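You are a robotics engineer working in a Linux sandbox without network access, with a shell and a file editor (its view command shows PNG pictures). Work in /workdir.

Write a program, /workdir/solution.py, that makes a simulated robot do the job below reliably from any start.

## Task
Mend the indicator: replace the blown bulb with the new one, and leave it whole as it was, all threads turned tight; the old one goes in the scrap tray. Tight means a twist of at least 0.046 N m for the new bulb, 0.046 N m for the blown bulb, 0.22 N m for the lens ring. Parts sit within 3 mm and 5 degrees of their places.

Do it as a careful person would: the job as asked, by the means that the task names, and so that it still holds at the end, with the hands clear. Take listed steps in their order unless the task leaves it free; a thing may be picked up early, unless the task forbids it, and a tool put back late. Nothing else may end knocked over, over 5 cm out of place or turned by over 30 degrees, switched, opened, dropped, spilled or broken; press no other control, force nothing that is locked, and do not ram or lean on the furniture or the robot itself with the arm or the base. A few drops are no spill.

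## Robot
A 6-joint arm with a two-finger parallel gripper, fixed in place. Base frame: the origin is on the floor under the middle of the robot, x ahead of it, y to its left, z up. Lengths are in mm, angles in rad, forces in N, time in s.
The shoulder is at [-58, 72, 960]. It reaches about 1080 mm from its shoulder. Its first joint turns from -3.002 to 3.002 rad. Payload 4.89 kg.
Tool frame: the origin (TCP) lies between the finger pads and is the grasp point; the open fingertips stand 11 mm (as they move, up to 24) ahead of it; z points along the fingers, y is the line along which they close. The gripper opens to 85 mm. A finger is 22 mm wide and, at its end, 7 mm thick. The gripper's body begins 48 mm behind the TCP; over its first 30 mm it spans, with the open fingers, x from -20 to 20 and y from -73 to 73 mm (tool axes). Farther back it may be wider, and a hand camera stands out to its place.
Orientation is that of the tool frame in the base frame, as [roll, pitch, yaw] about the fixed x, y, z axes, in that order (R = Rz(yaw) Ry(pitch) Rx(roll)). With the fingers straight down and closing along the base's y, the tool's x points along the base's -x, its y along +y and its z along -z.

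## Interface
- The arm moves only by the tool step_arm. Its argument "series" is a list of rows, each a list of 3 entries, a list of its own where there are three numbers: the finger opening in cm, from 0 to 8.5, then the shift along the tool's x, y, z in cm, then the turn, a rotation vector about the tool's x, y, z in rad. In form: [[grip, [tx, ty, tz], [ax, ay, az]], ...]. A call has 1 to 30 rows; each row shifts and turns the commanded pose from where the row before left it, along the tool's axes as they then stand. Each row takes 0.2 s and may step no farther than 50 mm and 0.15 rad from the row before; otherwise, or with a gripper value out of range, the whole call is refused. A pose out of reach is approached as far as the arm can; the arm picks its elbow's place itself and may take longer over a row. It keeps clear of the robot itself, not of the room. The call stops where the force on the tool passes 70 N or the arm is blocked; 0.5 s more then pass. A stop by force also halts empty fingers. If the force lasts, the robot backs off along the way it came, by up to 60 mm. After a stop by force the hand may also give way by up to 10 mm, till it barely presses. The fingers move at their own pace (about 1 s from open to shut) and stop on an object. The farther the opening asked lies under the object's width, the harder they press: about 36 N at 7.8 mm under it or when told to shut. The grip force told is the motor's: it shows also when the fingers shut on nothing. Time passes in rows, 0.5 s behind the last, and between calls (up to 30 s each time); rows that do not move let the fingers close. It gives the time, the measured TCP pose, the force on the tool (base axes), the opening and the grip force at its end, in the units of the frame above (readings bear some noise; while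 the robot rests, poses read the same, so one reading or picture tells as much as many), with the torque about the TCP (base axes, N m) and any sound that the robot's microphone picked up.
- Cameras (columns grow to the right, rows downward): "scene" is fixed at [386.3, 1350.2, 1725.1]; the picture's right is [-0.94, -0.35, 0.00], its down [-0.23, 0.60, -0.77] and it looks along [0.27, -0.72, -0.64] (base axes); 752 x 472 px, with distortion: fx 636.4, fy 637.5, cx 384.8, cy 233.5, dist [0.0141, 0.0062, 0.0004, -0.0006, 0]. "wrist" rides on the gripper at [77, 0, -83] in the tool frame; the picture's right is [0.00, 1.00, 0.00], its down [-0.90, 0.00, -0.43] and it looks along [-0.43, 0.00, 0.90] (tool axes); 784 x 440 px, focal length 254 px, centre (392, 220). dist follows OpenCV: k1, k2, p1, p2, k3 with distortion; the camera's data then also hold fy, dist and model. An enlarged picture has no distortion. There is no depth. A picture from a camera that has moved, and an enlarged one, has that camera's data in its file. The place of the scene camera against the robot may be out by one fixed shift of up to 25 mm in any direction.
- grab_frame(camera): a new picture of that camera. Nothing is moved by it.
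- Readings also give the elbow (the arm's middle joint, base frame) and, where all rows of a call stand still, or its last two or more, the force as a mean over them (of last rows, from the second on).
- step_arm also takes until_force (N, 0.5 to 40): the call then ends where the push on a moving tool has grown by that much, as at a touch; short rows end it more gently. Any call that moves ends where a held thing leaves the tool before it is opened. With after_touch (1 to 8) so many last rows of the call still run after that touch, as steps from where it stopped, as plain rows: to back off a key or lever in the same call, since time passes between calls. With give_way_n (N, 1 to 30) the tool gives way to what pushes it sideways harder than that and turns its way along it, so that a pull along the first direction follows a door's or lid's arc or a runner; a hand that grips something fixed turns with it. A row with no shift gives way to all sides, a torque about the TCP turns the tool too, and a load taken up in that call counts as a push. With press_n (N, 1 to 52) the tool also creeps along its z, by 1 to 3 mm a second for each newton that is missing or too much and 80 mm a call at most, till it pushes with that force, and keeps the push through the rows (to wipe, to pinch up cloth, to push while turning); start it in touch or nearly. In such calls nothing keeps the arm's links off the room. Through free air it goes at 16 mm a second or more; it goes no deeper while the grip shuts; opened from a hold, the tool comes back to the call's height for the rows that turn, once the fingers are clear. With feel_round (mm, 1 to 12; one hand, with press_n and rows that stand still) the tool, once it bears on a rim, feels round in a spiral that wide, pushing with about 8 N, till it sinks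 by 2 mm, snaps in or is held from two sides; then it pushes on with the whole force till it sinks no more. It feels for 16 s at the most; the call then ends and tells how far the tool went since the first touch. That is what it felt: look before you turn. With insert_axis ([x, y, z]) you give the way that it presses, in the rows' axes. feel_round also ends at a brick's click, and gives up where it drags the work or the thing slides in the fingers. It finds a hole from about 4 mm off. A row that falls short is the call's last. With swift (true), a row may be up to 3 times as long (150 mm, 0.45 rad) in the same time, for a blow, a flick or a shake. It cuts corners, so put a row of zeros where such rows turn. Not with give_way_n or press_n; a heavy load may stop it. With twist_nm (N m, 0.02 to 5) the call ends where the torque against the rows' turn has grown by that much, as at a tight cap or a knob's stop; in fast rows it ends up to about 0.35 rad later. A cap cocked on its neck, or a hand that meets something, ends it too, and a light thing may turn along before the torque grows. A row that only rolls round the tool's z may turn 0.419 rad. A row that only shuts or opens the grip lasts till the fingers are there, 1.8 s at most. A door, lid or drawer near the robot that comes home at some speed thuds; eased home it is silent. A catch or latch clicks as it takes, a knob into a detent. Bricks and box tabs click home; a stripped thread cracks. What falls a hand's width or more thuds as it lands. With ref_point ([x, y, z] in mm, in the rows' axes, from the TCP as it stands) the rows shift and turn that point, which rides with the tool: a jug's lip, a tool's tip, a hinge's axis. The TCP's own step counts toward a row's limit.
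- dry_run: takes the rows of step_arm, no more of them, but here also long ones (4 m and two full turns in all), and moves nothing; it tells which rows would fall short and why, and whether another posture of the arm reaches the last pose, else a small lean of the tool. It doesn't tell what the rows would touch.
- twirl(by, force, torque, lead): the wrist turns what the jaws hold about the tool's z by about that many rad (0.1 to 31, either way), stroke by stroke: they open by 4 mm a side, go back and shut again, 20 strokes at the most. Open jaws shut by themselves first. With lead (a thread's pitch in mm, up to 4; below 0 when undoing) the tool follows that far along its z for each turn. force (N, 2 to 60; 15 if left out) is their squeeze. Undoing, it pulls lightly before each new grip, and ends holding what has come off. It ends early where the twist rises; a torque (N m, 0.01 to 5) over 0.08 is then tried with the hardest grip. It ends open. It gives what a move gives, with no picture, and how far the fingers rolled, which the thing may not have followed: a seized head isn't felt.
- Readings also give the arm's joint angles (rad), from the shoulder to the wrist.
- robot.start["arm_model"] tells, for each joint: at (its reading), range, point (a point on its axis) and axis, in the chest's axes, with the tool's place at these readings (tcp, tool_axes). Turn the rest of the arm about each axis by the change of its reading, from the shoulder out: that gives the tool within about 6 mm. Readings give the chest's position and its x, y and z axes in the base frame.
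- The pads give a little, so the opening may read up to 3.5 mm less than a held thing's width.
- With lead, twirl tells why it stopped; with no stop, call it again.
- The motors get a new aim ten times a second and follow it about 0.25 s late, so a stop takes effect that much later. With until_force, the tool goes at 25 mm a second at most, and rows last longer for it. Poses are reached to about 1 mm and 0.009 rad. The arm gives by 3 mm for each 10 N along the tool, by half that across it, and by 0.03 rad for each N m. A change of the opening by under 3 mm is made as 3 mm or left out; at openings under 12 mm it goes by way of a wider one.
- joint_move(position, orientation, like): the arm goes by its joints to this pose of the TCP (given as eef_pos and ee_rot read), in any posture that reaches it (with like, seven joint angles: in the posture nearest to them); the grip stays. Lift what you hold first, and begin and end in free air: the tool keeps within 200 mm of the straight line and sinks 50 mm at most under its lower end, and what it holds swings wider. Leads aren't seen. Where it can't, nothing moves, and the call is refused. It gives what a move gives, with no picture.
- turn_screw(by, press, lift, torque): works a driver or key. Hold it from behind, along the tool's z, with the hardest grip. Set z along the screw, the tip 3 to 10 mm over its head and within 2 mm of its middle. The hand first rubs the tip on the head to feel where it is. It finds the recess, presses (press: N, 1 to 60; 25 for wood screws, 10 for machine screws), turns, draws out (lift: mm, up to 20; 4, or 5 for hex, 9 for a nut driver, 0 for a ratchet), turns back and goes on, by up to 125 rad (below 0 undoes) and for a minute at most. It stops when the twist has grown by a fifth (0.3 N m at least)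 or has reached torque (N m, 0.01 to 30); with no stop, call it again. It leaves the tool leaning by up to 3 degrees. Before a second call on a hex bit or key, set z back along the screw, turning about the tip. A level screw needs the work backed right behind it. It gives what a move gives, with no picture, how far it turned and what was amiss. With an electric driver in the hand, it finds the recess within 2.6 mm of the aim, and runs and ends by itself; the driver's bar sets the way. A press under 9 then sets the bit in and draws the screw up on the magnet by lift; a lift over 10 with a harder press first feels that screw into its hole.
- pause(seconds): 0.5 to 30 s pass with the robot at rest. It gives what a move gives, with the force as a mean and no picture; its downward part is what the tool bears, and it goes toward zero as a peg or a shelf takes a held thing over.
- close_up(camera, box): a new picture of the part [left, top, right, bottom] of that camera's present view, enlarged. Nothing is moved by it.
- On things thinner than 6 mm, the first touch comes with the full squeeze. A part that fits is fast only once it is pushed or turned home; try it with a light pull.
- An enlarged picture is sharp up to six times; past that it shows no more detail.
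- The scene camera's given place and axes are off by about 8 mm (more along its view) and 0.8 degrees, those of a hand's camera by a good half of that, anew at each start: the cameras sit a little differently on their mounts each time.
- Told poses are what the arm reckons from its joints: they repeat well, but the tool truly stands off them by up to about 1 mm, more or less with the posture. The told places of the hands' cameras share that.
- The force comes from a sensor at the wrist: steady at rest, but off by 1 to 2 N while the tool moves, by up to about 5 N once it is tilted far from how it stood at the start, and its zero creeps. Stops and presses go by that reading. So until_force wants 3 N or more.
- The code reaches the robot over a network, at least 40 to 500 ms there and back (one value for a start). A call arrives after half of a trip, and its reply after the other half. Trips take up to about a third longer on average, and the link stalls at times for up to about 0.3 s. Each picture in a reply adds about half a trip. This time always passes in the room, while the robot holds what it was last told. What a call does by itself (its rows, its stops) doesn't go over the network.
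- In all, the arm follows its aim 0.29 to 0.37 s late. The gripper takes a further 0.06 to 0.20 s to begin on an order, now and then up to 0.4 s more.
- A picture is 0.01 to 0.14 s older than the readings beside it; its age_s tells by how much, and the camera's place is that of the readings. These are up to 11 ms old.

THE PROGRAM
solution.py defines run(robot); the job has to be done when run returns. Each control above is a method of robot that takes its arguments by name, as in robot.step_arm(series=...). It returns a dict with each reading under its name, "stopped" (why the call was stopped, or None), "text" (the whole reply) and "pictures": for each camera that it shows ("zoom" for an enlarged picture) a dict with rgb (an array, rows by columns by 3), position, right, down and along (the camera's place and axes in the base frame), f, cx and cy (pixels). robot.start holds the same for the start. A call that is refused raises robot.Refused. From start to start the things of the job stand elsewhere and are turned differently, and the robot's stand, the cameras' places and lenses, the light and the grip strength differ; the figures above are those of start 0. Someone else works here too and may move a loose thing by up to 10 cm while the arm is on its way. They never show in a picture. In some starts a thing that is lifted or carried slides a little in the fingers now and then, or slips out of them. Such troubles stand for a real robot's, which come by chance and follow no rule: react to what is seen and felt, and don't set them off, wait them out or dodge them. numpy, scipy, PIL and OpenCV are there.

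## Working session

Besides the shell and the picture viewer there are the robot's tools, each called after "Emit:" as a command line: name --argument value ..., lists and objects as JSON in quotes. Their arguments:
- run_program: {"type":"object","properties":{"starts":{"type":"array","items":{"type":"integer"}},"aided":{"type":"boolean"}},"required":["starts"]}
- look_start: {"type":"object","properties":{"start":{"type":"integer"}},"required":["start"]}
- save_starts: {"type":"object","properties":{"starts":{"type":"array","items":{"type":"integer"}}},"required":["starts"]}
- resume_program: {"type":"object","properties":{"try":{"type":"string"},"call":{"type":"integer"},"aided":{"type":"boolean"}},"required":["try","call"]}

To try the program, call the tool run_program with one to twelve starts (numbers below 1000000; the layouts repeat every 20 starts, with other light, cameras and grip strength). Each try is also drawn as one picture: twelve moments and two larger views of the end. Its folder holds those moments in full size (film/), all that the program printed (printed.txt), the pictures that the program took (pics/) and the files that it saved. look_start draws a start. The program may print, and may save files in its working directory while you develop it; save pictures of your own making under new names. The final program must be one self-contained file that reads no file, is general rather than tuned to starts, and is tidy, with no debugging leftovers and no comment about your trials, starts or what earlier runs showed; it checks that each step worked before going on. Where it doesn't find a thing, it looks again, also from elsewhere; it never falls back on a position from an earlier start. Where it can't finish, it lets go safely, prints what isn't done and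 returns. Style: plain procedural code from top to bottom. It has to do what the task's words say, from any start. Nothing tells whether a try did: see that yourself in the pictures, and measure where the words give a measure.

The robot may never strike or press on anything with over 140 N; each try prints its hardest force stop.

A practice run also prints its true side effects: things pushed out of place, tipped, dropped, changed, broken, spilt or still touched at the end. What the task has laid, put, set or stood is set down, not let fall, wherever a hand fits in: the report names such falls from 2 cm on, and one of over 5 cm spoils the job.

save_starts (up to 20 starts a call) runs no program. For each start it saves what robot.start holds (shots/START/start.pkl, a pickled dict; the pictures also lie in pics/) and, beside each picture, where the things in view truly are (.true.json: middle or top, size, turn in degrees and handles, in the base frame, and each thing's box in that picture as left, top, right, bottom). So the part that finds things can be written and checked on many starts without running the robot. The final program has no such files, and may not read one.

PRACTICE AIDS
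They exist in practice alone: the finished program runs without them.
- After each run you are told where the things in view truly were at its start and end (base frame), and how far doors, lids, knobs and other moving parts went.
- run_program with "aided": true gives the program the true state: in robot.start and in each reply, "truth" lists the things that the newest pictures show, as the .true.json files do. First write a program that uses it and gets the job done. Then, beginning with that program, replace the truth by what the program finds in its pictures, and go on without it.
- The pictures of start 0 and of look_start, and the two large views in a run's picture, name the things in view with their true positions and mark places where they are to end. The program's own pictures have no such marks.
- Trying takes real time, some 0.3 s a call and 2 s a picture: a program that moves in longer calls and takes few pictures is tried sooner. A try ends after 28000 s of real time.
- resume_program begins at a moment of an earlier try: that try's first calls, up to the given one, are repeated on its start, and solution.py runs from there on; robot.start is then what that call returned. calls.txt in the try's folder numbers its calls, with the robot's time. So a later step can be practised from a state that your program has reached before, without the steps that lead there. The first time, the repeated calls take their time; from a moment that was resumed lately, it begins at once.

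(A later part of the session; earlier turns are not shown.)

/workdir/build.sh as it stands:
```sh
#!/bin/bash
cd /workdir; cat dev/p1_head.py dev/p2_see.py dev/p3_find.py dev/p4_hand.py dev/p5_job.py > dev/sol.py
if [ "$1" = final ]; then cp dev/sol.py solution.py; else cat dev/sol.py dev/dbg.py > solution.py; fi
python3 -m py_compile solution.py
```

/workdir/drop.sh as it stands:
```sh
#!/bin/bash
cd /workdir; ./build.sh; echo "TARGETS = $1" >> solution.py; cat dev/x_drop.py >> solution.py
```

```bash
cd /workdir && cat dev/p4_hand.py
```

```text
# ---------------------------------------------------------------- taking and setting down

def box_points(boxes, step):
    """Points that fill some boxes."""
    grids = [np.meshgrid(*[np.linspace(a, b, 2 + int(abs(b - a) / step)) for a, b in box]) for box in boxes]
    return np.concatenate([np.stack(grid, -1).reshape(-1, 3) for grid in grids])


def crowding(place, axes, opening):
    """By how much the fingers and the hand lack room in a tool pose."""
    tip, inner = fingertip(opening), opening / 2
    fingers = [((-11, 11), (side * inner, side * (inner + thickness)), depth) for side in (-1, 1)
               for thickness, depth in ((7, (tip - 7, tip)), (13, (-15, tip - 7)), (30, (-45, -15)))]
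    lack = 0
    for points, margin, floor in ((box_points(fingers, 6), 7, 0), (box_points(HAND_BOXES, 18), 16, 15)):
        points = place + points @ axes.T
        gaps = np.where(points[:, 2] > bench.z + floor, bench.room(points), 0)
        lack += 10 * max(1 - gaps.min() / margin, 0) ** 2 + 50 * np.sqrt(np.mean(gaps == 0))
    return lack


def grip_place(centre, axes, width):
    """The TCP that puts the pads on a point while the fingers' lowest corner clears the bench."""
    inset = (centre[2] - bench.z - 1.5) / (abs(axes[2, 0]) + abs(axes[2, 2]))
    return centre + axes @ [np.sign(axes[2, 0]) * max(11 - inset, 0), 0, min(inset, 12) - fingertip(width)]


def span(part, width):
    """The most that the fingers can meet when they take a part where it is so wide."""
    return max(width, *(2 * radius for _, radius in part.shape))


def plan_grip(part, pose):
    """The best grip with level jaws; its cost is infinite if there is none.

    A grip from which the part can be stood up is worth most; a bulb may also be taken end to end.
    """
    on_side = abs(pose.axis[2]) < 0.7
    along = unit(pose.axis * [1, 1, 0])
    best = SimpleNamespace(cost=np.inf)
    for across in circle(48) @ turn(np.arctan2(along[1], along[0]) * UP).T:
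        skew = abs(across @ along) * on_side
        if skew < 0.4:
            centre, width, penalty = pose.foot + part.waist * pose.axis, part.width, 2 * skew
        elif skew > 0.999 and part in (NEW, BLOWN):
            centre, width, penalty = pose.foot + part.length / 2 * pose.axis, part.length + 1, 2
        else:
            continue
        for lean in np.linspace(-0.9, 0.9, 19):
            ahead = turn(lean * across) @ -UP
            axes = np.column_stack([np.cross(across, ahead), across, ahead])
            place = grip_place(centre, axes, width)
            tilt = angle(ahead, -pose.axis)
            cost = penalty + 2 * on_side * (axes[:, 0] @ along > 0.5)
            if part is BLOWN or tilt > MOST_TILT:
                cost += 3 + abs(lean) + 10 * max(tilt - np.pi / 2 - MOST_TILT, 0)
            else:
                cost += tilt + 2 * max(abs(lean) - 0.7, 0)
            if cost < best.cost:
                cost += max(strain(place, axes), strain(place + 60 * UP, axes))
            if cost < best.cost:
                cost += crowding(place, axes, span(part, width) + 9)
            if cost < best.cost:
                best = SimpleNamespace(place=place, axes=axes, width=width, cost=cost)
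    return best


def in_hand(pose):
    """A pose in the tool frame."""
    return posed(hand.axes.T @ (pose.foot - hand.place), hand.axes.T @ pose.axis)


def carried(place, axes):
    """The pose of the held part for a tool pose."""
    return posed(place + axes @ hand.held.foot, axes @ hand.held.axis)


def close_on(part, pose, width):
    """Shuts the fingers on a part and notes how it sits in them. Tells whether it was there."""
    jaws(width - (part.width - part.squeeze))
    send(still(2))
    if not width - 3.5 < hand.reply["width"] < span(part, width) + 2.5:
        let_go()
        return False
    hand.part, hand.held = part, in_hand(pose)
    middle = part.waist if width == part.width else part.length / 2
    hand.held.foot[1] = -middle * hand.held.axis[1]
    return True


def let_go():
    """Opens the fingers a little and takes them clear."""
    jaws(min(85, max(hand.reply["width"], hand.opening) + 10))
    hand.part = None
    rise(CLEAR)


def pick(part, known=None):
    """Takes a loose part and lifts it. It is looked for, unless its pose is known."""
    pose = known or locate(part)
    grip = plan_grip(part, pose)
    if grip.cost == np.inf:
        raise Trouble(f"the {part.name} is out of reach")
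    hand.opening = span(part, grip.width) + 9.0
    travel(*within_reach(over(grip.place, 110), grip.axes))
    travel(over(grip.place, max(grip.place[2] - bench.z + 50, 70)), grip.axes)
    if not known and fit([snap(pose.foot, 2)], part, pose, (0.8,)).share < 0.3:
        raise Trouble(f"the {part.name} is no longer where it was seen")
    if feel(grip.place, 5):
        raise Trouble(f"the fingers met something on their way to the {part.name}")
    if not close_on(part, pose, grip.width):
        raise Trouble(f"the fingers missed the {part.name}")
    travel(grip.place + 25 * UP)
    rise(part.carry)
    still_held(part)


def still_held(part):
    if not holding(part):
        raise Trouble(f"the {part.name} slipped out of the fingers")


def inspect(part):
    """Measures how the held part sits in the fingers, with bare mat behind it."""
    place = free_spot()
    axes = facing(place)
    travel(over(place, part.carry) + 50 * axes[:, 0], axes)
    still_held(part)
    pose = carried(hand.place, hand.axes)
    view = snap(pose.foot + part.length / 2 * pose.axis, 2)
    found = fit([view], part, pose)
    if found.share < 0.6:
        waist = pose.foot + part.waist * pose.axis
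        tipped = [turn(tip * hand.axes[:, 1]) @ pose.axis for tip in (0, -0.3, 0.3, -0.6, 0.6)]
        found = best_fit([view], part, [posed(waist - part.waist * axis - drop * UP, axis)
                                        for axis in tipped for drop in (0, 6)])
    if found.share > 0.35:
        hand.held = in_hand(found)


def upright():
    """Tool axes with which the held part stands upright."""
    return turn(swing(hand.aim_axes @ hand.held.axis, UP)) @ hand.aim_axes


def lying(part):
    """Tool axes with which the held part comes nearest to lying on its side; rather with the camera up."""
    def miss(axes):
        slope = np.pi / 2 - angle(axes @ hand.held.axis, UP)
        return abs(slope - part.slope) + 0.2 * abs(axes[2, 0]) - 0.1 * axes[2, 0]

    return min((facing(hand.aim, lean=lean) for lean in np.arange(-0.88, 0.89, 0.02)), key=miss)


def plan_put(part, place, axes, regrip=False):
    """The tool pose, of any heading, that sets the held part's lowest point on a place.

    With regrip, it also counts how well the part can be taken up again from there.
    """
    best, least = None, np.inf
    for heading in np.arange(0, 2 * np.pi, np.pi / 12):
        turned = turn(heading * UP) @ axes
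        points = surface(part.shape, hand.held) @ turned.T
        tcp = place - points.min(axis=0) - np.ptp(points, axis=0) * [0.5, 0.5, 0]
        cost = max(strain(tcp, turned), strain(over(tcp, part.carry), turned))
        if cost < least:
            cost += crowding(tcp, turned, hand.reply["width"] + 10)
        if cost < least and regrip:
            cost += 2 * plan_grip(part, carried(tcp, turned)).cost
        if cost < least:
            best, least = (tcp, turned), cost
    if best is None:
        raise Trouble(f"the place for the {part.name} is out of reach")
    return best


def lower(part, place, axes, careful=8.0):
    """Lowers the held part till it bears, slowly over the last mm. Tells how far over the place that is."""
    travel(over(place, max(part.carry, place[2] - bench.z + careful)), axes)
    still_held(part)
    touched = feel(place + careful * UP) or feel(place - 5 * UP, step=1)
    still_held(part)
    return hand.place[2] - place[2] if touched else -5.0


def set_down(part, place, axes, regrip=False):
    """Sets the held part on a place and lets go of it. Gives the pose in which it was left."""
    if lower(part, *plan_put(part, place, axes, regrip)) > 12:
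        raise Trouble(f"something is in the way of the {part.name}")
    pose = carried(hand.place, hand.axes)
    let_go()
    return pose
```

```bash
cd /workdir && cat dev/p5_job.py; cat dev/dbg.py
```

```text
# ---------------------------------------------------------------- work on the indicator

def grip_fitted(part, foot_height, roll=0.0):
    """Takes hold, from above, of a part that sits on the indicator. Tells whether it was there."""
    foot = over(bench.middle, foot_height)
    axes = facing(foot, roll)
    place = grip_place(foot + part.waist * UP, axes, part.width)
    hand.opening = part.width + 11.0
    if apart(hand.aim, place) > 3:
        rise(CLEAR)
        travel(over(place, CLEAR), axes)
    travel(over(place, hand.aim[2] - bench.z), axes)
    if feel(place, 5):
        raise Trouble(f"the fingers met something on their way to the {part.name}")
    return close_on(part, posed(foot, UP), part.width)


def is_fast():
    """Tries the held part with a light pull; a part that is fast is left where it was."""
    place = hand.aim
    if not feel(place + 7 * UP, 6, step=1):
        return False
    travel(place)
    return True


def loosen_grip(part):
    """Opens the fingers so far that they can turn back around the part."""
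    jaws(part.width + 11)
    hand.part = None


def unscrew(part):
    """Turns a part out of its thread and lifts it. Tells whether it was there."""
    height, stroke = part.seat, min(STROKE, np.pi * part.turns + 0.5)
    for _ in range(int(part.turns * np.pi / stroke) + 4):
        if not grip_fitted(part, height, stroke):
            return False
        lift = min((part.entry - part.seat) * stroke / np.pi / part.turns, part.entry - height)
        height += lift
        travel(hand.aim + lift * UP, facing(bench.middle, -stroke))
        if height > part.entry - 0.1 and not is_fast() and not feel(over(hand.aim, part.carry), 10):
            return True
        loosen_grip(part)
    raise Trouble(f"the {part.name} does not come loose")


def takes_twist(part):
    """Turns the held part on in small steps. Tells whether the twist was read at its full value twice."""
    full = 0
    for _ in range(12):
        travel(hand.aim, hand.aim_axes @ turn(0.03 * UP))
        full += hand.reply["torque"][2] >= part.twist
        if full == 2:
            return True
    return False


def screw_tight(part):
    """Turns a part that rests on its thread until it is home, holds a pull and takes the full twist."""
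    lead = (part.entry - part.seat) / part.turns / (2 * np.pi)
    stroke, turned = min(STROKE, np.pi * part.turns + 0.8), 0.0
    for _ in range(int(part.turns * np.pi / stroke) + 4):
        if not grip_fitted(part, max(part.entry - lead * turned, part.seat), -stroke):
            raise Trouble(f"the {part.name} is not on its thread")
        travel(hand.aim - 1.5 * UP)
        first = posture(hand.place, hand.axes)[1]
        free = move(hand.aim - 2 * stroke * lead * UP, facing(bench.middle, stroke), 0.08, twist_nm=part.twist)
        turned += posture(hand.place, hand.axes)[1] - first
        if not free and is_fast() and takes_twist(part):
            let_go()
            if turned / (2 * np.pi) < 0.7 * part.turns:
                raise Trouble(f"the {part.name} jams before it is home")
            return
        loosen_grip(part)
    raise Trouble(f"the {part.name} does not turn tight")


def fetch(part):
    """Picks a part up so that it can be fitted, if need be by way of a free spot."""
    known = None
    for _ in range(4):
        pick(part, known)
        if part is NEW:
            inspect(part)
        tilt = angle(hand.held.axis, -UP)
        standable = tilt < MOST_TILT + 0.08
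        if tilt < 0.3 or standable and part is NEW:
            return
        left = set_down(part, free_spot(120), upright() if standable else lying(part), regrip=True)
        # A ring that stands on its edge mirrors the mat and can't be made out.
        known = left if part is RING and not standable else None
    raise Trouble(f"the {part.name} could not be taken the right way round")


def offer(part):
    """Lowers the held part onto its place on the indicator. Tells how much too high it bears."""
    place, axes = plan_put(part, over(bench.middle, part.entry), upright())
    high, before = lower(part, place, axes, careful=bench.top - part.entry + 6), np.inf
    while 2.5 < high < before - 2:
        send(still(3), press_n=7, feel_round=3, insert_axis=(-hand.axes[2]).tolist())
        take_stock()
        still_held(part)
        high, before = hand.place[2] - place[2], high
    return high


# ---------------------------------------------------------------- the steps of the job
# Each is told how often it has gone wrong before, and then first checks how things stand.

def take_ring_off(attempt):
    bench.room = free_room([overview(attempt)])
    if unscrew(RING):
        set_down(RING, free_spot(), upright())


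def take_lens_off(attempt):
    if not attempt:
        bench.room = free_room([overview()])
        if not grip_fitted(LENS, LENS.seat):
            raise Trouble("the fingers missed the lens")
        if feel(over(hand.aim, LENS.carry), 10):
            raise Trouble("the lens does not come off")
    elif apart(locate(LENS).foot, bench.middle) < 80:
        fetch(LENS)
    if hand.part:
        set_down(LENS, free_spot(), upright())
    bench.top = BLOWN.seat + BLOWN.length


def scrap_blown_bulb(attempt):
    tray, filled = locate_tray()
    if not (attempt and filled):
        fitted = unscrew(BLOWN)
        bench.top = HOUSING_TOP
        if not fitted:
            pick(BLOWN)
        set_down(BLOWN, tray, lying(BLOWN))
        if not locate_tray()[1]:
            raise Trouble("the blown bulb is not in the tray")


def fit_new_bulb(attempt):
    if not (attempt and unscrew(NEW)):
        fetch(NEW)
    if offer(NEW) > 4:
        rise(NEW.carry)
        inspect(NEW)
        if offer(NEW) > 4:
            raise Trouble("the new bulb does not go into the socket")
    let_go()
    screw_tight(NEW)
    bench.top = NEW.seat + NEW.length


def fit_lens(attempt):
    fetch(LENS)
    if offer(LENS) > 12:
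        raise Trouble("the lens does not go over the bulb")
    let_go()
    seat = posed(over(bench.middle, LENS.seat), UP)
    hand.opening = 85.0
    views = [look_at(seat.foot + 20 * UP, roll + 0.1 * attempt) for roll in (0, 2, -2)]
    pose = fit(views, LENS, seat)
    if pose.share < 0.5 or np.linalg.norm(pose.foot - seat.foot) > 2.2 or angle(pose.axis, UP) > 0.06:
        raise Trouble("the lens does not sit in the housing")
    bench.top = LENS.seat + LENS.length


def fit_ring(attempt):
    if not (attempt and unscrew(RING)):
        fetch(RING)
    if offer(RING) > 12:
        raise Trouble("the ring does not go over the lens")
    let_go()
    screw_tight(RING)


def clear_hand():
    """Sets down what is held, unless it is fast, and takes the fingers clear."""
    part = hand.part
    if part and holding(part) and not is_fast():
        rise(part.carry)
        lower(part, *plan_put(part, free_spot(), hand.aim_axes))
    let_go()


def withdraw(attempt):
    clear_hand()
    rise(200 + 10 * attempt)


def persist(step):
    """Tries a step until it works, a few times at the most. Tells whether it did."""
    for attempt in range(ATTEMPTS):
        try:
            if attempt:
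                clear_hand()
            step(attempt)
            return True
        except (Trouble, hand.robot.Refused) as trouble:
            print(f"Trouble: {trouble}")
    return False


def run(robot):
    begin(robot)
    steps = [find_indicator, take_ring_off, take_lens_off, scrap_blown_bulb, fit_new_bulb, fit_lens, fit_ring]
    while steps and persist(steps[0]):
        steps.pop(0)
    if not persist(withdraw):
        steps.append(withdraw)
    if steps:
        print("Not done: " + ", ".join(step.__name__.replace("_", " ") for step in steps))
    else:
        print("The indicator is mended, and the blown bulb is in the scrap tray.")


# ======== debug tail
import functools, time as _time
np.set_printoptions(precision=1, suppress=True, linewidth=200)
_depth = [0]
import builtins as _b
_log = open('log.txt', 'w', buffering=1)
def print(*a):
    _b.print(*a, file=_log)
    if str(a[0]).startswith(('Trouble:', 'Not done')): _b.print(*a)
def _fmt(x):
    if isinstance(x, SimpleNamespace):
        if hasattr(x, 'name'): return x.name
        if hasattr(x, 'foot'): return 'P(%s %s%s)' % (x.foot, np.array2string(x.axis, precision=3), ' q%.2f' % x.share if hasattr(x, 'share') else '')
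        if hasattr(x, 'cost'): return 'G' + _fmt(list(vars(x).values()))
        return 'view'
    if isinstance(x, np.ndarray):
        if x.shape == (3, 3): return 'z' + np.array2string(x[:, 2], precision=2) + 'x' + np.array2string(x[:, 0], precision=2)
        return str(x) if x.size < 8 else 'arr'
    if isinstance(x, (list, tuple)): return '(' + ', '.join(map(_fmt, x)) + ')' if len(x) < 6 else '[%d]' % len(x)
    if isinstance(x, float): return '%.2f' % x
    if callable(x): return 'fn'
    return str(x)
def _state():
    r = hand.reply
    return '#%d @%s t%.0f w%.1f F%s T%.2f' % (_calls[0], hand.place, r['t'], r['width'], np.array(r['ft_force']), r['torque'][2])
def _wrap(name, before=False):
    f = globals()[name]
    @functools.wraps(f)
    def g(*a, **k):
        if before: print('  ' * _depth[0] + '>', name, *map(_fmt, a))
        _depth[0] += before
        try: out = f(*a, **k)
        except Trouble as e:
            print('  ' * _depth[0] + '!!', name, e, _state()); raise
        finally: _depth[0] -= before
        print('  ' * _depth[0] + name, *([] if before else map(_fmt, a[:2] if name == 'lower' else a[:1])), '->', _fmt(out), _state())
        return out
    globals()[name] = g
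for _n in 'take_ring_off take_lens_off scrap_blown_bulb fit_new_bulb fit_lens fit_ring unscrew screw_tight clear_hand'.split():
    if _n in globals(): _wrap(_n, True)
for _n in 'locate locate_tray close_on lower is_fast offer takes_twist'.split():
    if _n in globals(): _wrap(_n)
_plan_grip = plan_grip
def plan_grip(part, pose):
    out = _plan_grip(part, pose)
    if hand.part is None: print('  ' * _depth[0] + 'plan_grip', _fmt(out))
    return out
_move = move
def move(place, axes=None, arc=0.14, step=35.0, **k):
    a = posture(hand.place, hand.axes)[1]; out = _move(place, axes, arc, step, **k)
    if 'twist_nm' in k: print('  ' * _depth[0] + 'stroke %.2f' % ((posture(hand.place, hand.axes)[1] - a) / 2 / np.pi))
    return out
_note = note
_calls = [0]
def note(reply):
    _note(reply)
    extra = [l for l in reply.get('text', '').split('\n') if l.startswith(('sound', 'heard'))]
    st = reply.get('stopped')
    if extra or (st and 'as much as was asked' not in st): print('  ' * _depth[0] + '*', (st or '')[:110], extra, _state())
_snap = snap
_last = {}; _views = {}
def snap(point=None, zoom=1):
    v = _snap(point, zoom); _last['view'] = v
    _views[_last['n']] = dict(place=v.place, axes=v.axes, f=v.f, centre=v.centre, truth=_last['truth'], p=hand.place, R=hand.axes, held=hand.part and (hand.held.foot, hand.held.axis), w=hand.reply['width'])
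    return v
def _truth(name):
    for t in _last.get('truth', []):
        if t['name'].endswith(name) and 'centre' in t: return t
class _Robot:
    def __init__(s, r): s.r = r; s.start = r.start; s.Refused = r.Refused
    def __getattr__(s, n):
        def f(**k):
            out = getattr(s.r, n)(**k); _calls[0] += 1
            if out.get('pictures'):
                _last['truth'] = out.get('truth', []); _last['pic'] = list(out['pictures'].values())[0]; _last['n'] = _calls[0]
            return out
        return f
def _versus(part, pose):
    t = _truth(part.name)
    if t: print('  ' * _depth[0] + '   truth', part.name, 'err', pose.foot + (part.length / 2 - (0.8 if 'bulb' in part.name else 0)) * pose.axis - t['centre'], 'tilt %.1f vs %s' % (np.degrees(angle(pose.axis, UP)), t['tilt']))
_inspect = inspect
def inspect(part):
    old = hand.held
    _inspect(part)
    print('  ' * _depth[0] + 'inspect #%d' % _last['n'], part.name, _fmt(old), '->', _fmt(hand.held), 'q%.2f' % _last['fit'].share)
    _versus(part, posed(hand.place + hand.axes @ hand.held.foot, hand.axes @ hand.held.axis))
_locate = locate
def locate(part):
    out = _locate(part); _versus(part, out); return out
_fit = fit
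def fit(*a, **k):
    out = _last['fit'] = _fit(*a, **k)
    if len(a[0]) == 3 and a[1] is LENS and a[2].foot[2] > bench.z + 40 and len(a) == 3: print('   seated?', _fmt(out), out.foot - a[2].foot)
    if len(a) > 3 and a[3] == (0.8,): print('  ' * _depth[0] + 'check #%d q%.2f' % (_last['n'], out.share))
    return out
_let_go = let_go
def let_go(*a):
    print('  ' * _depth[0] + 'let_go', _state()); _let_go(*a)
_run = run
def run(robot):
    try: _run(_Robot(robot))
    except Trouble as e: print('TROUBLE', e); _b.print('TROUBLE', e)
    except Exception:
        import traceback; print(traceback.format_exc()); _b.print('CRASH', traceback.format_exc()[-300:])
    import pickle; pickle.dump(dict(views=_views, bench={k: v for k, v in vars(bench).items() if k != 'room'}, shoulder=hand.shoulder), open('views.pkl', 'wb'))
    print('mount', hand.mount, 'bench', bench.middle, 'calls', _calls[0], 'cpu %.0f' % _time.process_time())
```

```bash
cd /workdir && ls runs | tail -12; cat dev/x_drop.py; cat dev/sm.py; d=$(ls -d runs/034*228*); ls $d; sed -n '/> fit_ring/,$p' $d/log.txt | cut -c1-230 | head -90
```

```text
033_start250
033_start251
033_start253
033_start254
033_start255
033_start259
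034_start222
034_start224
034_start227
034_start228
034_start230
034_start233

import random as _r
_rng = _r.SystemRandom()
_target = _rng.choice(TARGETS)
_left = [_rng.uniform(*_target[2])]
_step = [None]
_persist = persist
def persist(step):
    _step[0] = step.__name__; return _persist(step)
_close = close_on
_gp = [None]
def close_on(*a):
    out = _close(*a); _gp[0] = hand.place; return out
_send = send
def send(rows, **stops):
    if _left[0] is not None and _step[0] == _target[0] and hand.part is _target[1] and 'twist_nm' not in stops and 'press_n' not in stops:
        for i, row in enumerate(rows):
            _left[0] -= 10 * np.linalg.norm(row[1])
            if _left[0] < 0:
                _left[0] = None
                if not _send(rows[:i + 1], **stops): return False
                w = hand.reply['width']
                _send([[min(8.5, w / 10 + 0.5), [0, 0, 0], [0, 0, 0]]]); _send(still(1))
                t = [t for t in hand.robot.r.grab_frame(camera='scene')['truth'] + hand.robot.r.grab_frame(camera='wrist')['truth'] if t['name'].endswith(hand.part.name)]
                msg = 'INJECT %s at %s -> %s' % (_target[0], on_plate(hand.place).round(), t and (on_plate(np.array(t[0]['centre'])).round(), t[0]['tilt']))
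                print(msg); _b.print(msg)
                return _send(rows[i + 1:] or still(1), **stops)
    return _send(rows, **stops)
import sys, re, glob
for d in sorted(sum((glob.glob(f'runs/{a}*') for a in sys.argv[1:]), [])):
    L = open(d + '/log.txt').read().split('\n'); out = []; last = ''
    for l in L:
        s = l.strip()
        nm = lambda x: {'new bulb': 'N', 'blown bulb': 'B', 'lens': 'L', 'lens ring': 'R'}[x]
        if m := re.match(r'lower (new bulb|blown bulb|lens ring|lens) \[.*?\] -> (\S+)', s): out.append('%s%+.0f' % (nm(m[1]), float(m[2])))
        elif m := re.match(r'offer .* -> (\S+)', s): out[-1] += '>%.0f' % float(m[1])
        elif m := re.match(r'let_go .* T(\S+)', s): last = m[1]
        elif m := re.match(r'stroke (\S+)', s): turns += float(m[1])
        elif s.startswith('> screw_tight'): turns = 0
        elif s.startswith('screw_tight ->'): out.append('[%.2ft %s]' % (turns, last))
        elif s.startswith(('Trouble:', 'Not done', 'INJECT')) or 'Traceback' in s: out.append('<<' + s.replace('Trouble: ', '') + '>>')
        elif m := re.match(r'seated\? .* q(\S+)\) (.*)', s): out.append('seat' + m[1])
        elif m := re.match(r'inspect .* q(\S+)', s): out.append('i' + m[1])
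        elif s.startswith('*') and 'torque grew' not in s and 'it sank' not in s: out.append('{' + re.sub(r'stopped in row \d+: |; the commanded.*?(?= \[)| #.*', '', s[2:])[:70] + '}')
    print(d[5:], ' '.join(out))
calls.txt
film
film.png
log.txt
pics
printed.txt
solution.py
views.pkl
> fit_ring 0
  locate lens ring -> P([544.7 298.8 757.9] [ 0.064 -0.061 -0.996] q0.71) #171 @[545.1 297.2 856.3] t407 w85.1 F[-0.4 -0.1  0.6] T0.01
     truth lens ring err [0.2 0.3 1.9] tilt 174.9 vs 180
  plan_grip G([542.1 295.8 763.3], z[ 0.55  0.34 -0.76]x[-0.65 -0.4  -0.64], 60, 3.93)
  check #174 q0.45
  close_on lens ring -> True #177 @[542.1 295.6 763. ] t422 w59.3 F[1.  0.3 0.2] T0.04
  * stopped in row 4: the held thing left the tool; the commanded pose is now the measured one [] #179 @[542.5 295.8 855.2] t425 w51.1 F[ 0.7 -0.5  0.1] T0.06
  !! fit_ring the lens ring slipped out of the fingers #180 @[542.5 295.7 855. ] t427 w51.1 F[ 0.5 -0.5  0. ] T0.05
Trouble: the lens ring slipped out of the fingers
> clear_hand
  let_go #180 @[542.5 295.7 855. ] t427 w51.1 F[ 0.5 -0.5  0. ] T0.05
clear_hand -> None #182 @[542.5 295.7 855. ] t429 w61.2 F[ 1.2 -0.4  0.3] T0.08
> fit_ring 1
  > unscrew lens ring
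    let_go #188 @[650.3 299.7 800.2] t446 w51.1 F[0.8 0.1 0.7] T0.01
    close_on lens ring -> False #190 @[650.2 299.6 855.4] t449 w61.2 F[0.6 0.3 0.2] T0.00
  unscrew -> False #190 @[650.2 299.6 855.4] t449 w61.2 F[0.6 0.3 0.2] T0.00
  locate lens ring -> P([542.4 297.4 757.8] [ 0.088 -0.022 -0.996] q0.72) #199 @[542.3 297.  856.3] t470 w85.1 F[0.2 0.3 0.8] T-0.01
     truth lens ring err [0.1 0.2 1.9] tilt 174.8 vs 180
  plan_grip G([541.2 302.6 762.8], z[ 0.29 -0.66 -0.7 ]x[ 0.28 -0.64  0.72], 60, 3.94)
  check #202 q0.68
  close_on lens ring -> True #205 @[541.  302.5 763.3] t483 w59.7 F[0.8 1.  1.3] T-0.11
  lower lens ring [504.7 437.3 775.2] -> 2.40 #210 @[504.8 437.7 777.6] t498 w59.3 F[0.1 0.3 0.3] T0.02
  let_go #210 @[504.8 437.7 777.6] t498 w59.3 F[0.1 0.3 0.3] T0.02
  plan_grip G([516.1 459.7 777.5], z[-0.36 -0.62 -0.7 ]x[-0.35 -0.6   0.72], 60, 1.06)
  close_on lens ring -> True #217 @[516.2 459.7 777.8] t514 w59.7 F[0.3 1.5 4.1] T0.05
  lower lens ring [507.8 445.2 759.2] -> 2.47 #222 @[508.1 445.  761.7] t530 w59.3 F[-0.1  0.2  0.2] T0.00
  let_go #222 @[508.1 445.  761.7] t530 w59.3 F[-0.1  0.2  0.2] T0.00
  locate lens ring -> P([512.3 452.  740.3] [0. 0. 1.]) #234 @[511.  450.9 856. ] t554 w85.1 F[ 0.6 -0.2  0.3] T-0.01
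     truth lens ring err [ 0.3 -0.   0.3] tilt 0.0 vs 0
  plan_grip G([512.3 452.  761.4], z[ 0.  0. -1.]x[-0.87 -0.5  -0.  ], 60, 0.02)
  check #237 q0.99
  close_on lens ring -> True #240 @[512.3 452.2 761.6] t569 w59.7 F[-0.3  0.3  0.5] T-0.01
  * stopped in row 3: the held thing left the tool; the commanded pose is now the measured one [] #241 @[512.3 452.  786.8] t570 w48.8 F[ 0.6  0.2 -0.2] T-0.02
  !! fit_ring the lens ring slipped out of the fingers #243 @[512.  452.2 855. ] t574 w51.7 F[ 1.1  0.2 -0.3] T-0.03
Trouble: the lens ring slipped out of the fingers
> clear_hand
  let_go #243 @[512.  452.2 855. ] t574 w51.7 F[ 1.1  0.2 -0.3] T-0.03
clear_hand -> None #245 @[512.  452.2 855. ] t577 w61.6 F[ 1.1  0.1 -0.6] T-0.02
> fit_ring 2
  > unscrew lens ring
    let_go #251 @[650.5 299.6 799.8] t592 w51.1 F[ 0.1 -0.1  0.9] T-0.01
    close_on lens ring -> False #253 @[650.4 299.4 855.1] t596 w61.2 F[ 0.4  0.1 -0.1] T-0.02
  unscrew -> False #253 @[650.4 299.4 855.1] t596 w61.2 F[ 0.4  0.1 -0.1] T-0.02
  locate lens ring -> P([511.6 451.9 740.1] [0. 0. 1.]) #263 @[510.4 451.1 856. ] t619 w85.1 F[0.7 0.2 0.5] T0.00
     truth lens ring err [ 0.6 -0.1  0.1] tilt 0.0 vs 0
  plan_grip G([511.6 451.9 761.1], z[ 0.  0. -1.]x[-0.87 -0.5  -0.  ], 60, 0.02)
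  check #266 q0.99
  close_on lens ring -> True #269 @[511.4 451.8 761.1] t633 w59.7 F[-0.1 -0.5  0.8] T0.00
  lower lens ring [650.2 299.7 804.1] -> 0.16 #275 @[650.3 299.8 804.3] t652 w59.7 F[ 1.  -0.2  0.7] T0.00
  offer lens ring -> 0.16 #275 @[650.3 299.8 804.3] t652 w59.7 F[ 1.  -0.2  0.7] T0.00
  let_go #275 @[650.3 299.8 804.3] t652 w59.7 F[ 1.  -0.2  0.7] T0.00
  > screw_tight lens ring
    close_on lens ring -> True #281 @[650.4 299.7 804.3] t668 w58.7 F[ 0.4 -0.3  0.7] T0.01
    stroke 0.78
    close_on lens ring -> True #291 @[650.1 299.7 803. ] t702 w59.7 F[0.  0.3 0.8] T-0.02
    stroke 0.78
    close_on lens ring -> True #301 @[650.2 299.8 801.2] t735 w59.3 F[1.9 0.1 0. ] T0.01
    * stopped in row 8: the torque grew by the amount asked; the commanded pose is now the measured one [] #304 @[650.9 299.8 799.9] t745 w59.3 F[1.2 0.8 0. ] T-0.63
    stroke 0.45
    is_fast -> True #306 @[651.  299.8 800.1] t749 w59.3 F[0.  0.3 0.6] T-0.44
    takes_twist lens ring -> True #308 @[650.7 299.8 800. ] t752 w59.3 F[ 0.4 -0.8 -0.1] T0.62
    let_go #308 @[650.7 299.8 800. ] t752 w59.3 F[ 0.4 -0.8 -0.1] T0.62
  screw_tight -> None #310 @[650.9 299.5 855. ] t755 w69.5 F[0.6 0.4 0. ] T-0.04
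fit_ring -> None #310 @[650.9 299.5 855. ] t755 w69.5 F[0.6 0.4 0. ] T-0.04
> clear_hand
  let_go #310 @[650.9 299.5 855. ] t755 w69.5 F[0.6 0.4 0. ] T-0.04
clear_hand -> None #312 @[651.  299.5 855. ] t758 w79.6 F[0.4 0.5 0.1] T-0.03
The indicator is mended, and the blown bulb is in the scrap tray.
mount [ 0.1 -1.8 -2.3  4.7 -1.4 -3.1] bench [650.5 299.7 740.1] calls 313 cpu 11
```

```bash
cd /workdir && d=runs/034_start233; grep -n -m1 INJECT $d/log.txt; sed -n '/> fit_ring/,$p' $d/log.txt | cut -c1-230 | head -70; python3 dev/sm.py 034
```

```text
63:INJECT fit_ring at [-32.  -0. 115.] -> (array([-88.,  17.,   8.]), 180)
> fit_ring 0
  locate lens ring -> P([569.4 349.9 739.8] [0. 0. 1.]) #161 @[568.9 349.9 856.1] t367 w85.2 F[ 0.  -0.5  0.2] T0.02
     truth lens ring err [-0.6 -0.1 -0.2] tilt 0.0 vs 0
  plan_grip G([569.4 349.9 760.9], z[ 0.  0. -1.]x[-0.92 -0.38 -0.  ], 60, 0.01)
  check #164 q0.99
  close_on lens ring -> True #167 @[569.4 349.8 760.9] t381 w59.5 F[-0.3 -0.2  0.2] T0.02
INJECT fit_ring at [-32.  -0. 115.] -> (array([-88.,  17.,   8.]), 180)
  !! lower the lens ring slipped out of the fingers #173 @[699.2 349.8 854.9] t390 w51.5 F[-0.5 -0.5 -0.3] T0.01
  !! offer the lens ring slipped out of the fingers #173 @[699.2 349.8 854.9] t390 w51.5 F[-0.5 -0.5 -0.3] T0.01
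  !! fit_ring the lens ring slipped out of the fingers #173 @[699.2 349.8 854.9] t390 w51.5 F[-0.5 -0.5 -0.3] T0.01
Trouble: the lens ring slipped out of the fingers
> clear_hand
  let_go #173 @[699.2 349.8 854.9] t390 w51.5 F[-0.5 -0.5 -0.3] T0.01
clear_hand -> None #175 @[700.1 349.2 854.7] t393 w61.5 F[-0.9 -0.1 -0.5] T0.02
> fit_ring 1
  > unscrew lens ring
    let_go #179 @[699.8 350.  800.1] t404 w51.5 F[-0.9 -0.2  0.2] T0.02
    close_on lens ring -> False #181 @[699.6 350.1 854.8] t406 w61.5 F[-0.5 -0.2 -0.4] T-0.01
  unscrew -> False #181 @[699.6 350.1 854.8] t406 w61.5 F[-0.5 -0.2 -0.4] T-0.01
  locate lens ring -> P([610.8 366.6 757.8] [ 0.093  0.    -0.996] q0.70) #191 @[611.7 366.2 855.7] t428 w85.2 F[-0.1 -0.2 -0.2] T0.00
     truth lens ring err [-0.4 -0.4  1.8] tilt 174.6 vs 180
  plan_grip G([606.4 368.1 762.7], z[ 0.69 -0.18 -0.7 ]x[ 0.67 -0.18  0.72], 60, 4.06)
  check #194 q0.72
  close_on lens ring -> True #197 @[606.3 367.9 762.9] t440 w59.2 F[-0.8  0.   0.6] T-0.02
  lower lens ring [558.  486.5 774.3] -> 1.14 #202 @[557.5 487.5 775.4] t456 w59.2 F[-0.4  0.7  2.3] T-0.06
  let_go #202 @[557.5 487.5 775.4] t456 w59.2 F[-0.4  0.7  2.3] T-0.06
  plan_grip G([561.  511.3 776.6], z[-0.11 -0.64 -0.76]x[-0.13 -0.75  0.64], 60, 1.00)
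  let_go #209 @[561.4 511.  776.8] t470 w51.2 F[-0.3 -1.  -0.8] T0.01
  close_on lens ring -> False #211 @[561.1 511.6 854.8] t473 w61.2 F[-0.5 -0.5 -1.9] T0.00
  !! fit_ring the fingers missed the lens ring #211 @[561.1 511.6 854.8] t473 w61.2 F[-0.5 -0.5 -1.9] T0.00
Trouble: the fingers missed the lens ring
> clear_hand
  let_go #211 @[561.1 511.6 854.8] t473 w61.2 F[-0.5 -0.5 -1.9] T0.00
clear_hand -> None #213 @[561.1 511.6 854.8] t476 w71.2 F[-0.6 -0.7 -1.6] T0.02
> fit_ring 2
  > unscrew lens ring
    let_go #219 @[699.3 349.6 800.4] t492 w51.2 F[-0.4  0.3 -0.2] T0.01
    close_on lens ring -> False #221 @[699.2 349.4 855.1] t494 w61.2 F[-0.1  0.  -0.9] T-0.01
  unscrew -> False #221 @[699.2 349.4 855.1] t494 w61.2 F[-0.1  0.  -0.9] T-0.01
  locate lens ring -> P([563.3 542.  758. ] [-0.057  0.067 -0.996] q0.73) #230 @[563.2 541.8 855.9] t514 w85.2 F[0.2 0.5 0.1] T0.03
     truth lens ring err [-0.2 -0.4  2. ] tilt 175.0 vs 180
  plan_grip G([559.4 540.3 763.2], z[ 0.49  0.42 -0.76]x[-0.58 -0.5  -0.64], 60, 3.72)
  check #233 q0.42
  close_on lens ring -> True #236 @[559.1 540.7 763.2] t528 w59.5 F[-0.4 -0.1  1.3] T-0.03
  lower lens ring [555.1 477.9 774.3] -> 0.51 #241 @[555.1 478.3 774.8] t544 w59.5 F[-0.3  0.5  1. ] T-0.03
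  let_go #241 @[555.1 478.3 774.8] t544 w59.5 F[-0.3  0.5  1. ] T-0.03
  plan_grip G([546.5 500.9 775.5], z[ 0.21 -0.69 -0.7 ]x[ 0.2  -0.67  0.72], 60, 1.10)
  close_on lens ring -> True #248 @[547.  501.3 775.9] t562 w60.0 F[-0.7 -1.1  2.7] T0.04
  lower lens ring [544.6 488.4 759.3] -> 2.30 #253 @[544.5 488.5 761.6] t578 w60.0 F[-0.2  0.3  1.5] T-0.06
  let_go #253 @[544.5 488.5 761.6] t578 w60.0 F[-0.2  0.3  1.5] T-0.06
  locate lens ring -> P([549.8 490.  739.8] [0. 0. 1.]) #265 @[550.2 490.6 855.7] t600 w85.2 F[-0.1  0.4 -0.5] T0.00
     truth lens ring err [-0.2  0.  -0.2] tilt 0.0 vs 0
  plan_grip G([549.8 490.  760.9], z[ 0.  0. -1.]x[-0.79 -0.61 -0.  ], 60, 0.02)
  check #268 q0.00
  !! fit_ring the lens ring is no longer where it was seen #268 @[549.4 489.7 810.7] t606 w69.2 F[-0.4  0.5 -0.7] T0.03
Trouble: the lens ring is no longer where it was seen
> clear_hand
  let_go #268 @[549.4 489.7 810.7] t606 w69.2 F[-0.4  0.5 -0.7] T0.03
clear_hand -> None #270 @[549.6 489.7 855. ] t609 w80.0 F[ 0.   0.3 -0.6] T0.00
> fit_ring 3
  > unscrew lens ring
    let_go #275 @[699.9 349.9 800.8] t622 w51.2 F[ 0.8 -0.5 -0.7] T0.00
    close_on lens ring -> False #277 @[699.8 349.9 855.2] t625 w61.2 F[ 0.   0.  -0.4] T-0.01
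  unscrew -> False #277 @[699.8 349.9 855.2] t625 w61.2 F[ 0.   0.  -0.4] T-0.01
  locate lens ring -> P([565.8 549.  739.9] [0. 0. 1.]) #286 @[566.6 549.2 856.3] t646 w85.2 F[-0.3  0.5 -0.6] T0.01
     truth lens ring err [-0.2 -0.  -0.1] tilt 0.0 vs 0
  plan_grip G([565.8 549.  760.9], z[ 0.  0. -1.]x[-0.79 -0.61 -0.  ], 60, 0.02)
  check #289 q0.99
  close_on lens ring -> True #292 @[565.4 549.1 760.9] t659 w59.2 F[-0.2  0.5 -0.2] T0.03
  lower lens ring [699.5 349.9 804. ] -> 0.05 #298 @[699.6 350.1 804.1] t678 w59.2 F[-0.3 -0.1  0.3] T0.03
034_start222 R+0 L+0 B-1 i0.99 N+1>1 [0.25t 0.21] L+0>0 seat0.92 <<INJECT fit_ring at [-52. -28. 114.] -> []>> <<the lens ring slipped out of the fingers>> R+1 R+3 R+21>0 [2.01t 0.54]
034_start224 <<INJECT take_ring_off at [-30.  -0. 115.] -> (array([-86.,  -0.,   8.]), 0)>> <<the lens ring slipped out of the fingers>> L+0 B-1 i0.95 N+1>1 [0.25t 0.30] L+0>0 seat0.91 R+1>1 [2.01t 0.62]
034_start227 <<INJECT take_ring_off at [-46.  24. 115.] -> (array([-72., -13.,  30.]), 90)>> <<the lens ring slipped out of the fingers>> L+0 B-1 i0.99 N+0>0 [0.25t 0.28] L-1>-1 seat0.91 <<the lens ring was not found>> <<the lens ring was not found>> <<the lens ring was not found>> <<the lens ring was not found>> <<the lens ring was not found>> <<the lens ring was not found>> <<Not done: fit ring>>
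034_start228 <<INJECT take_ring_off at [-38.  -0. 115.] -> (array([-105.,   -2.,    8.]), 180)>> <<the lens ring slipped out of the fingers>> L-0 B-0 i0.96 N+1>1 [0.25t 0.26] L+0>0 seat0.91 {the held thing left the tool []} <<the lens ring slipped out of the fingers>> R+2 R+2 {the held thing left the tool []} <<the lens ring slipped out of the fingers>> R+0>0 [2.01t 0.62]
034_start230 R+0 L-0 B-1 i0.99 N+14>0 [0.25t 0.26] <<the lens is no longer where it was seen>> seat0.25 L+1>1 seat0.91 <<INJECT fit_ring at [-32.  -1. 115.] -> (array([-77.,  32.,  17.]), 163)>> <<the lens ring slipped out of the fingers>> <<the lens ring was not found>> <<the lens ring was not found>> <<the lens ring was not found>> <<the lens ring was not found>> <<the lens ring was not found>> <<Not done: fit ring>>
034_start233 R-0 L+0 B-1 i0.98 N+1>1 [0.25t 0.21] L-0>-0 seat0.91 <<INJECT fit_ring at [-32.  -0. 115.] -> (array([-88.,  17.,   8.]), 180)>> <<the lens ring slipped out of the fingers>> R+1 <<the fingers missed the lens ring>> R+1 R+2 <<the lens ring is no longer where it was seen>> R+0>0 [2.03t 0.55]
```

```bash
cd /workdir && ./drop.sh "[('take_lens_off', LENS, (8, 40)), ('take_lens_off', LENS, (60, 130)), ('fit_lens', LENS, (100, 330)), ('scrap_blown_bulb', BLOWN, (25, 60)), ('fit_new_bulb', NEW, (10, 120))]" && tail -3 solution.py
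```

```text
                print(msg); _b.print(msg)
                return _send(rows[i + 1:] or still(1), **stops)
    return _send(rows, **stops)
```

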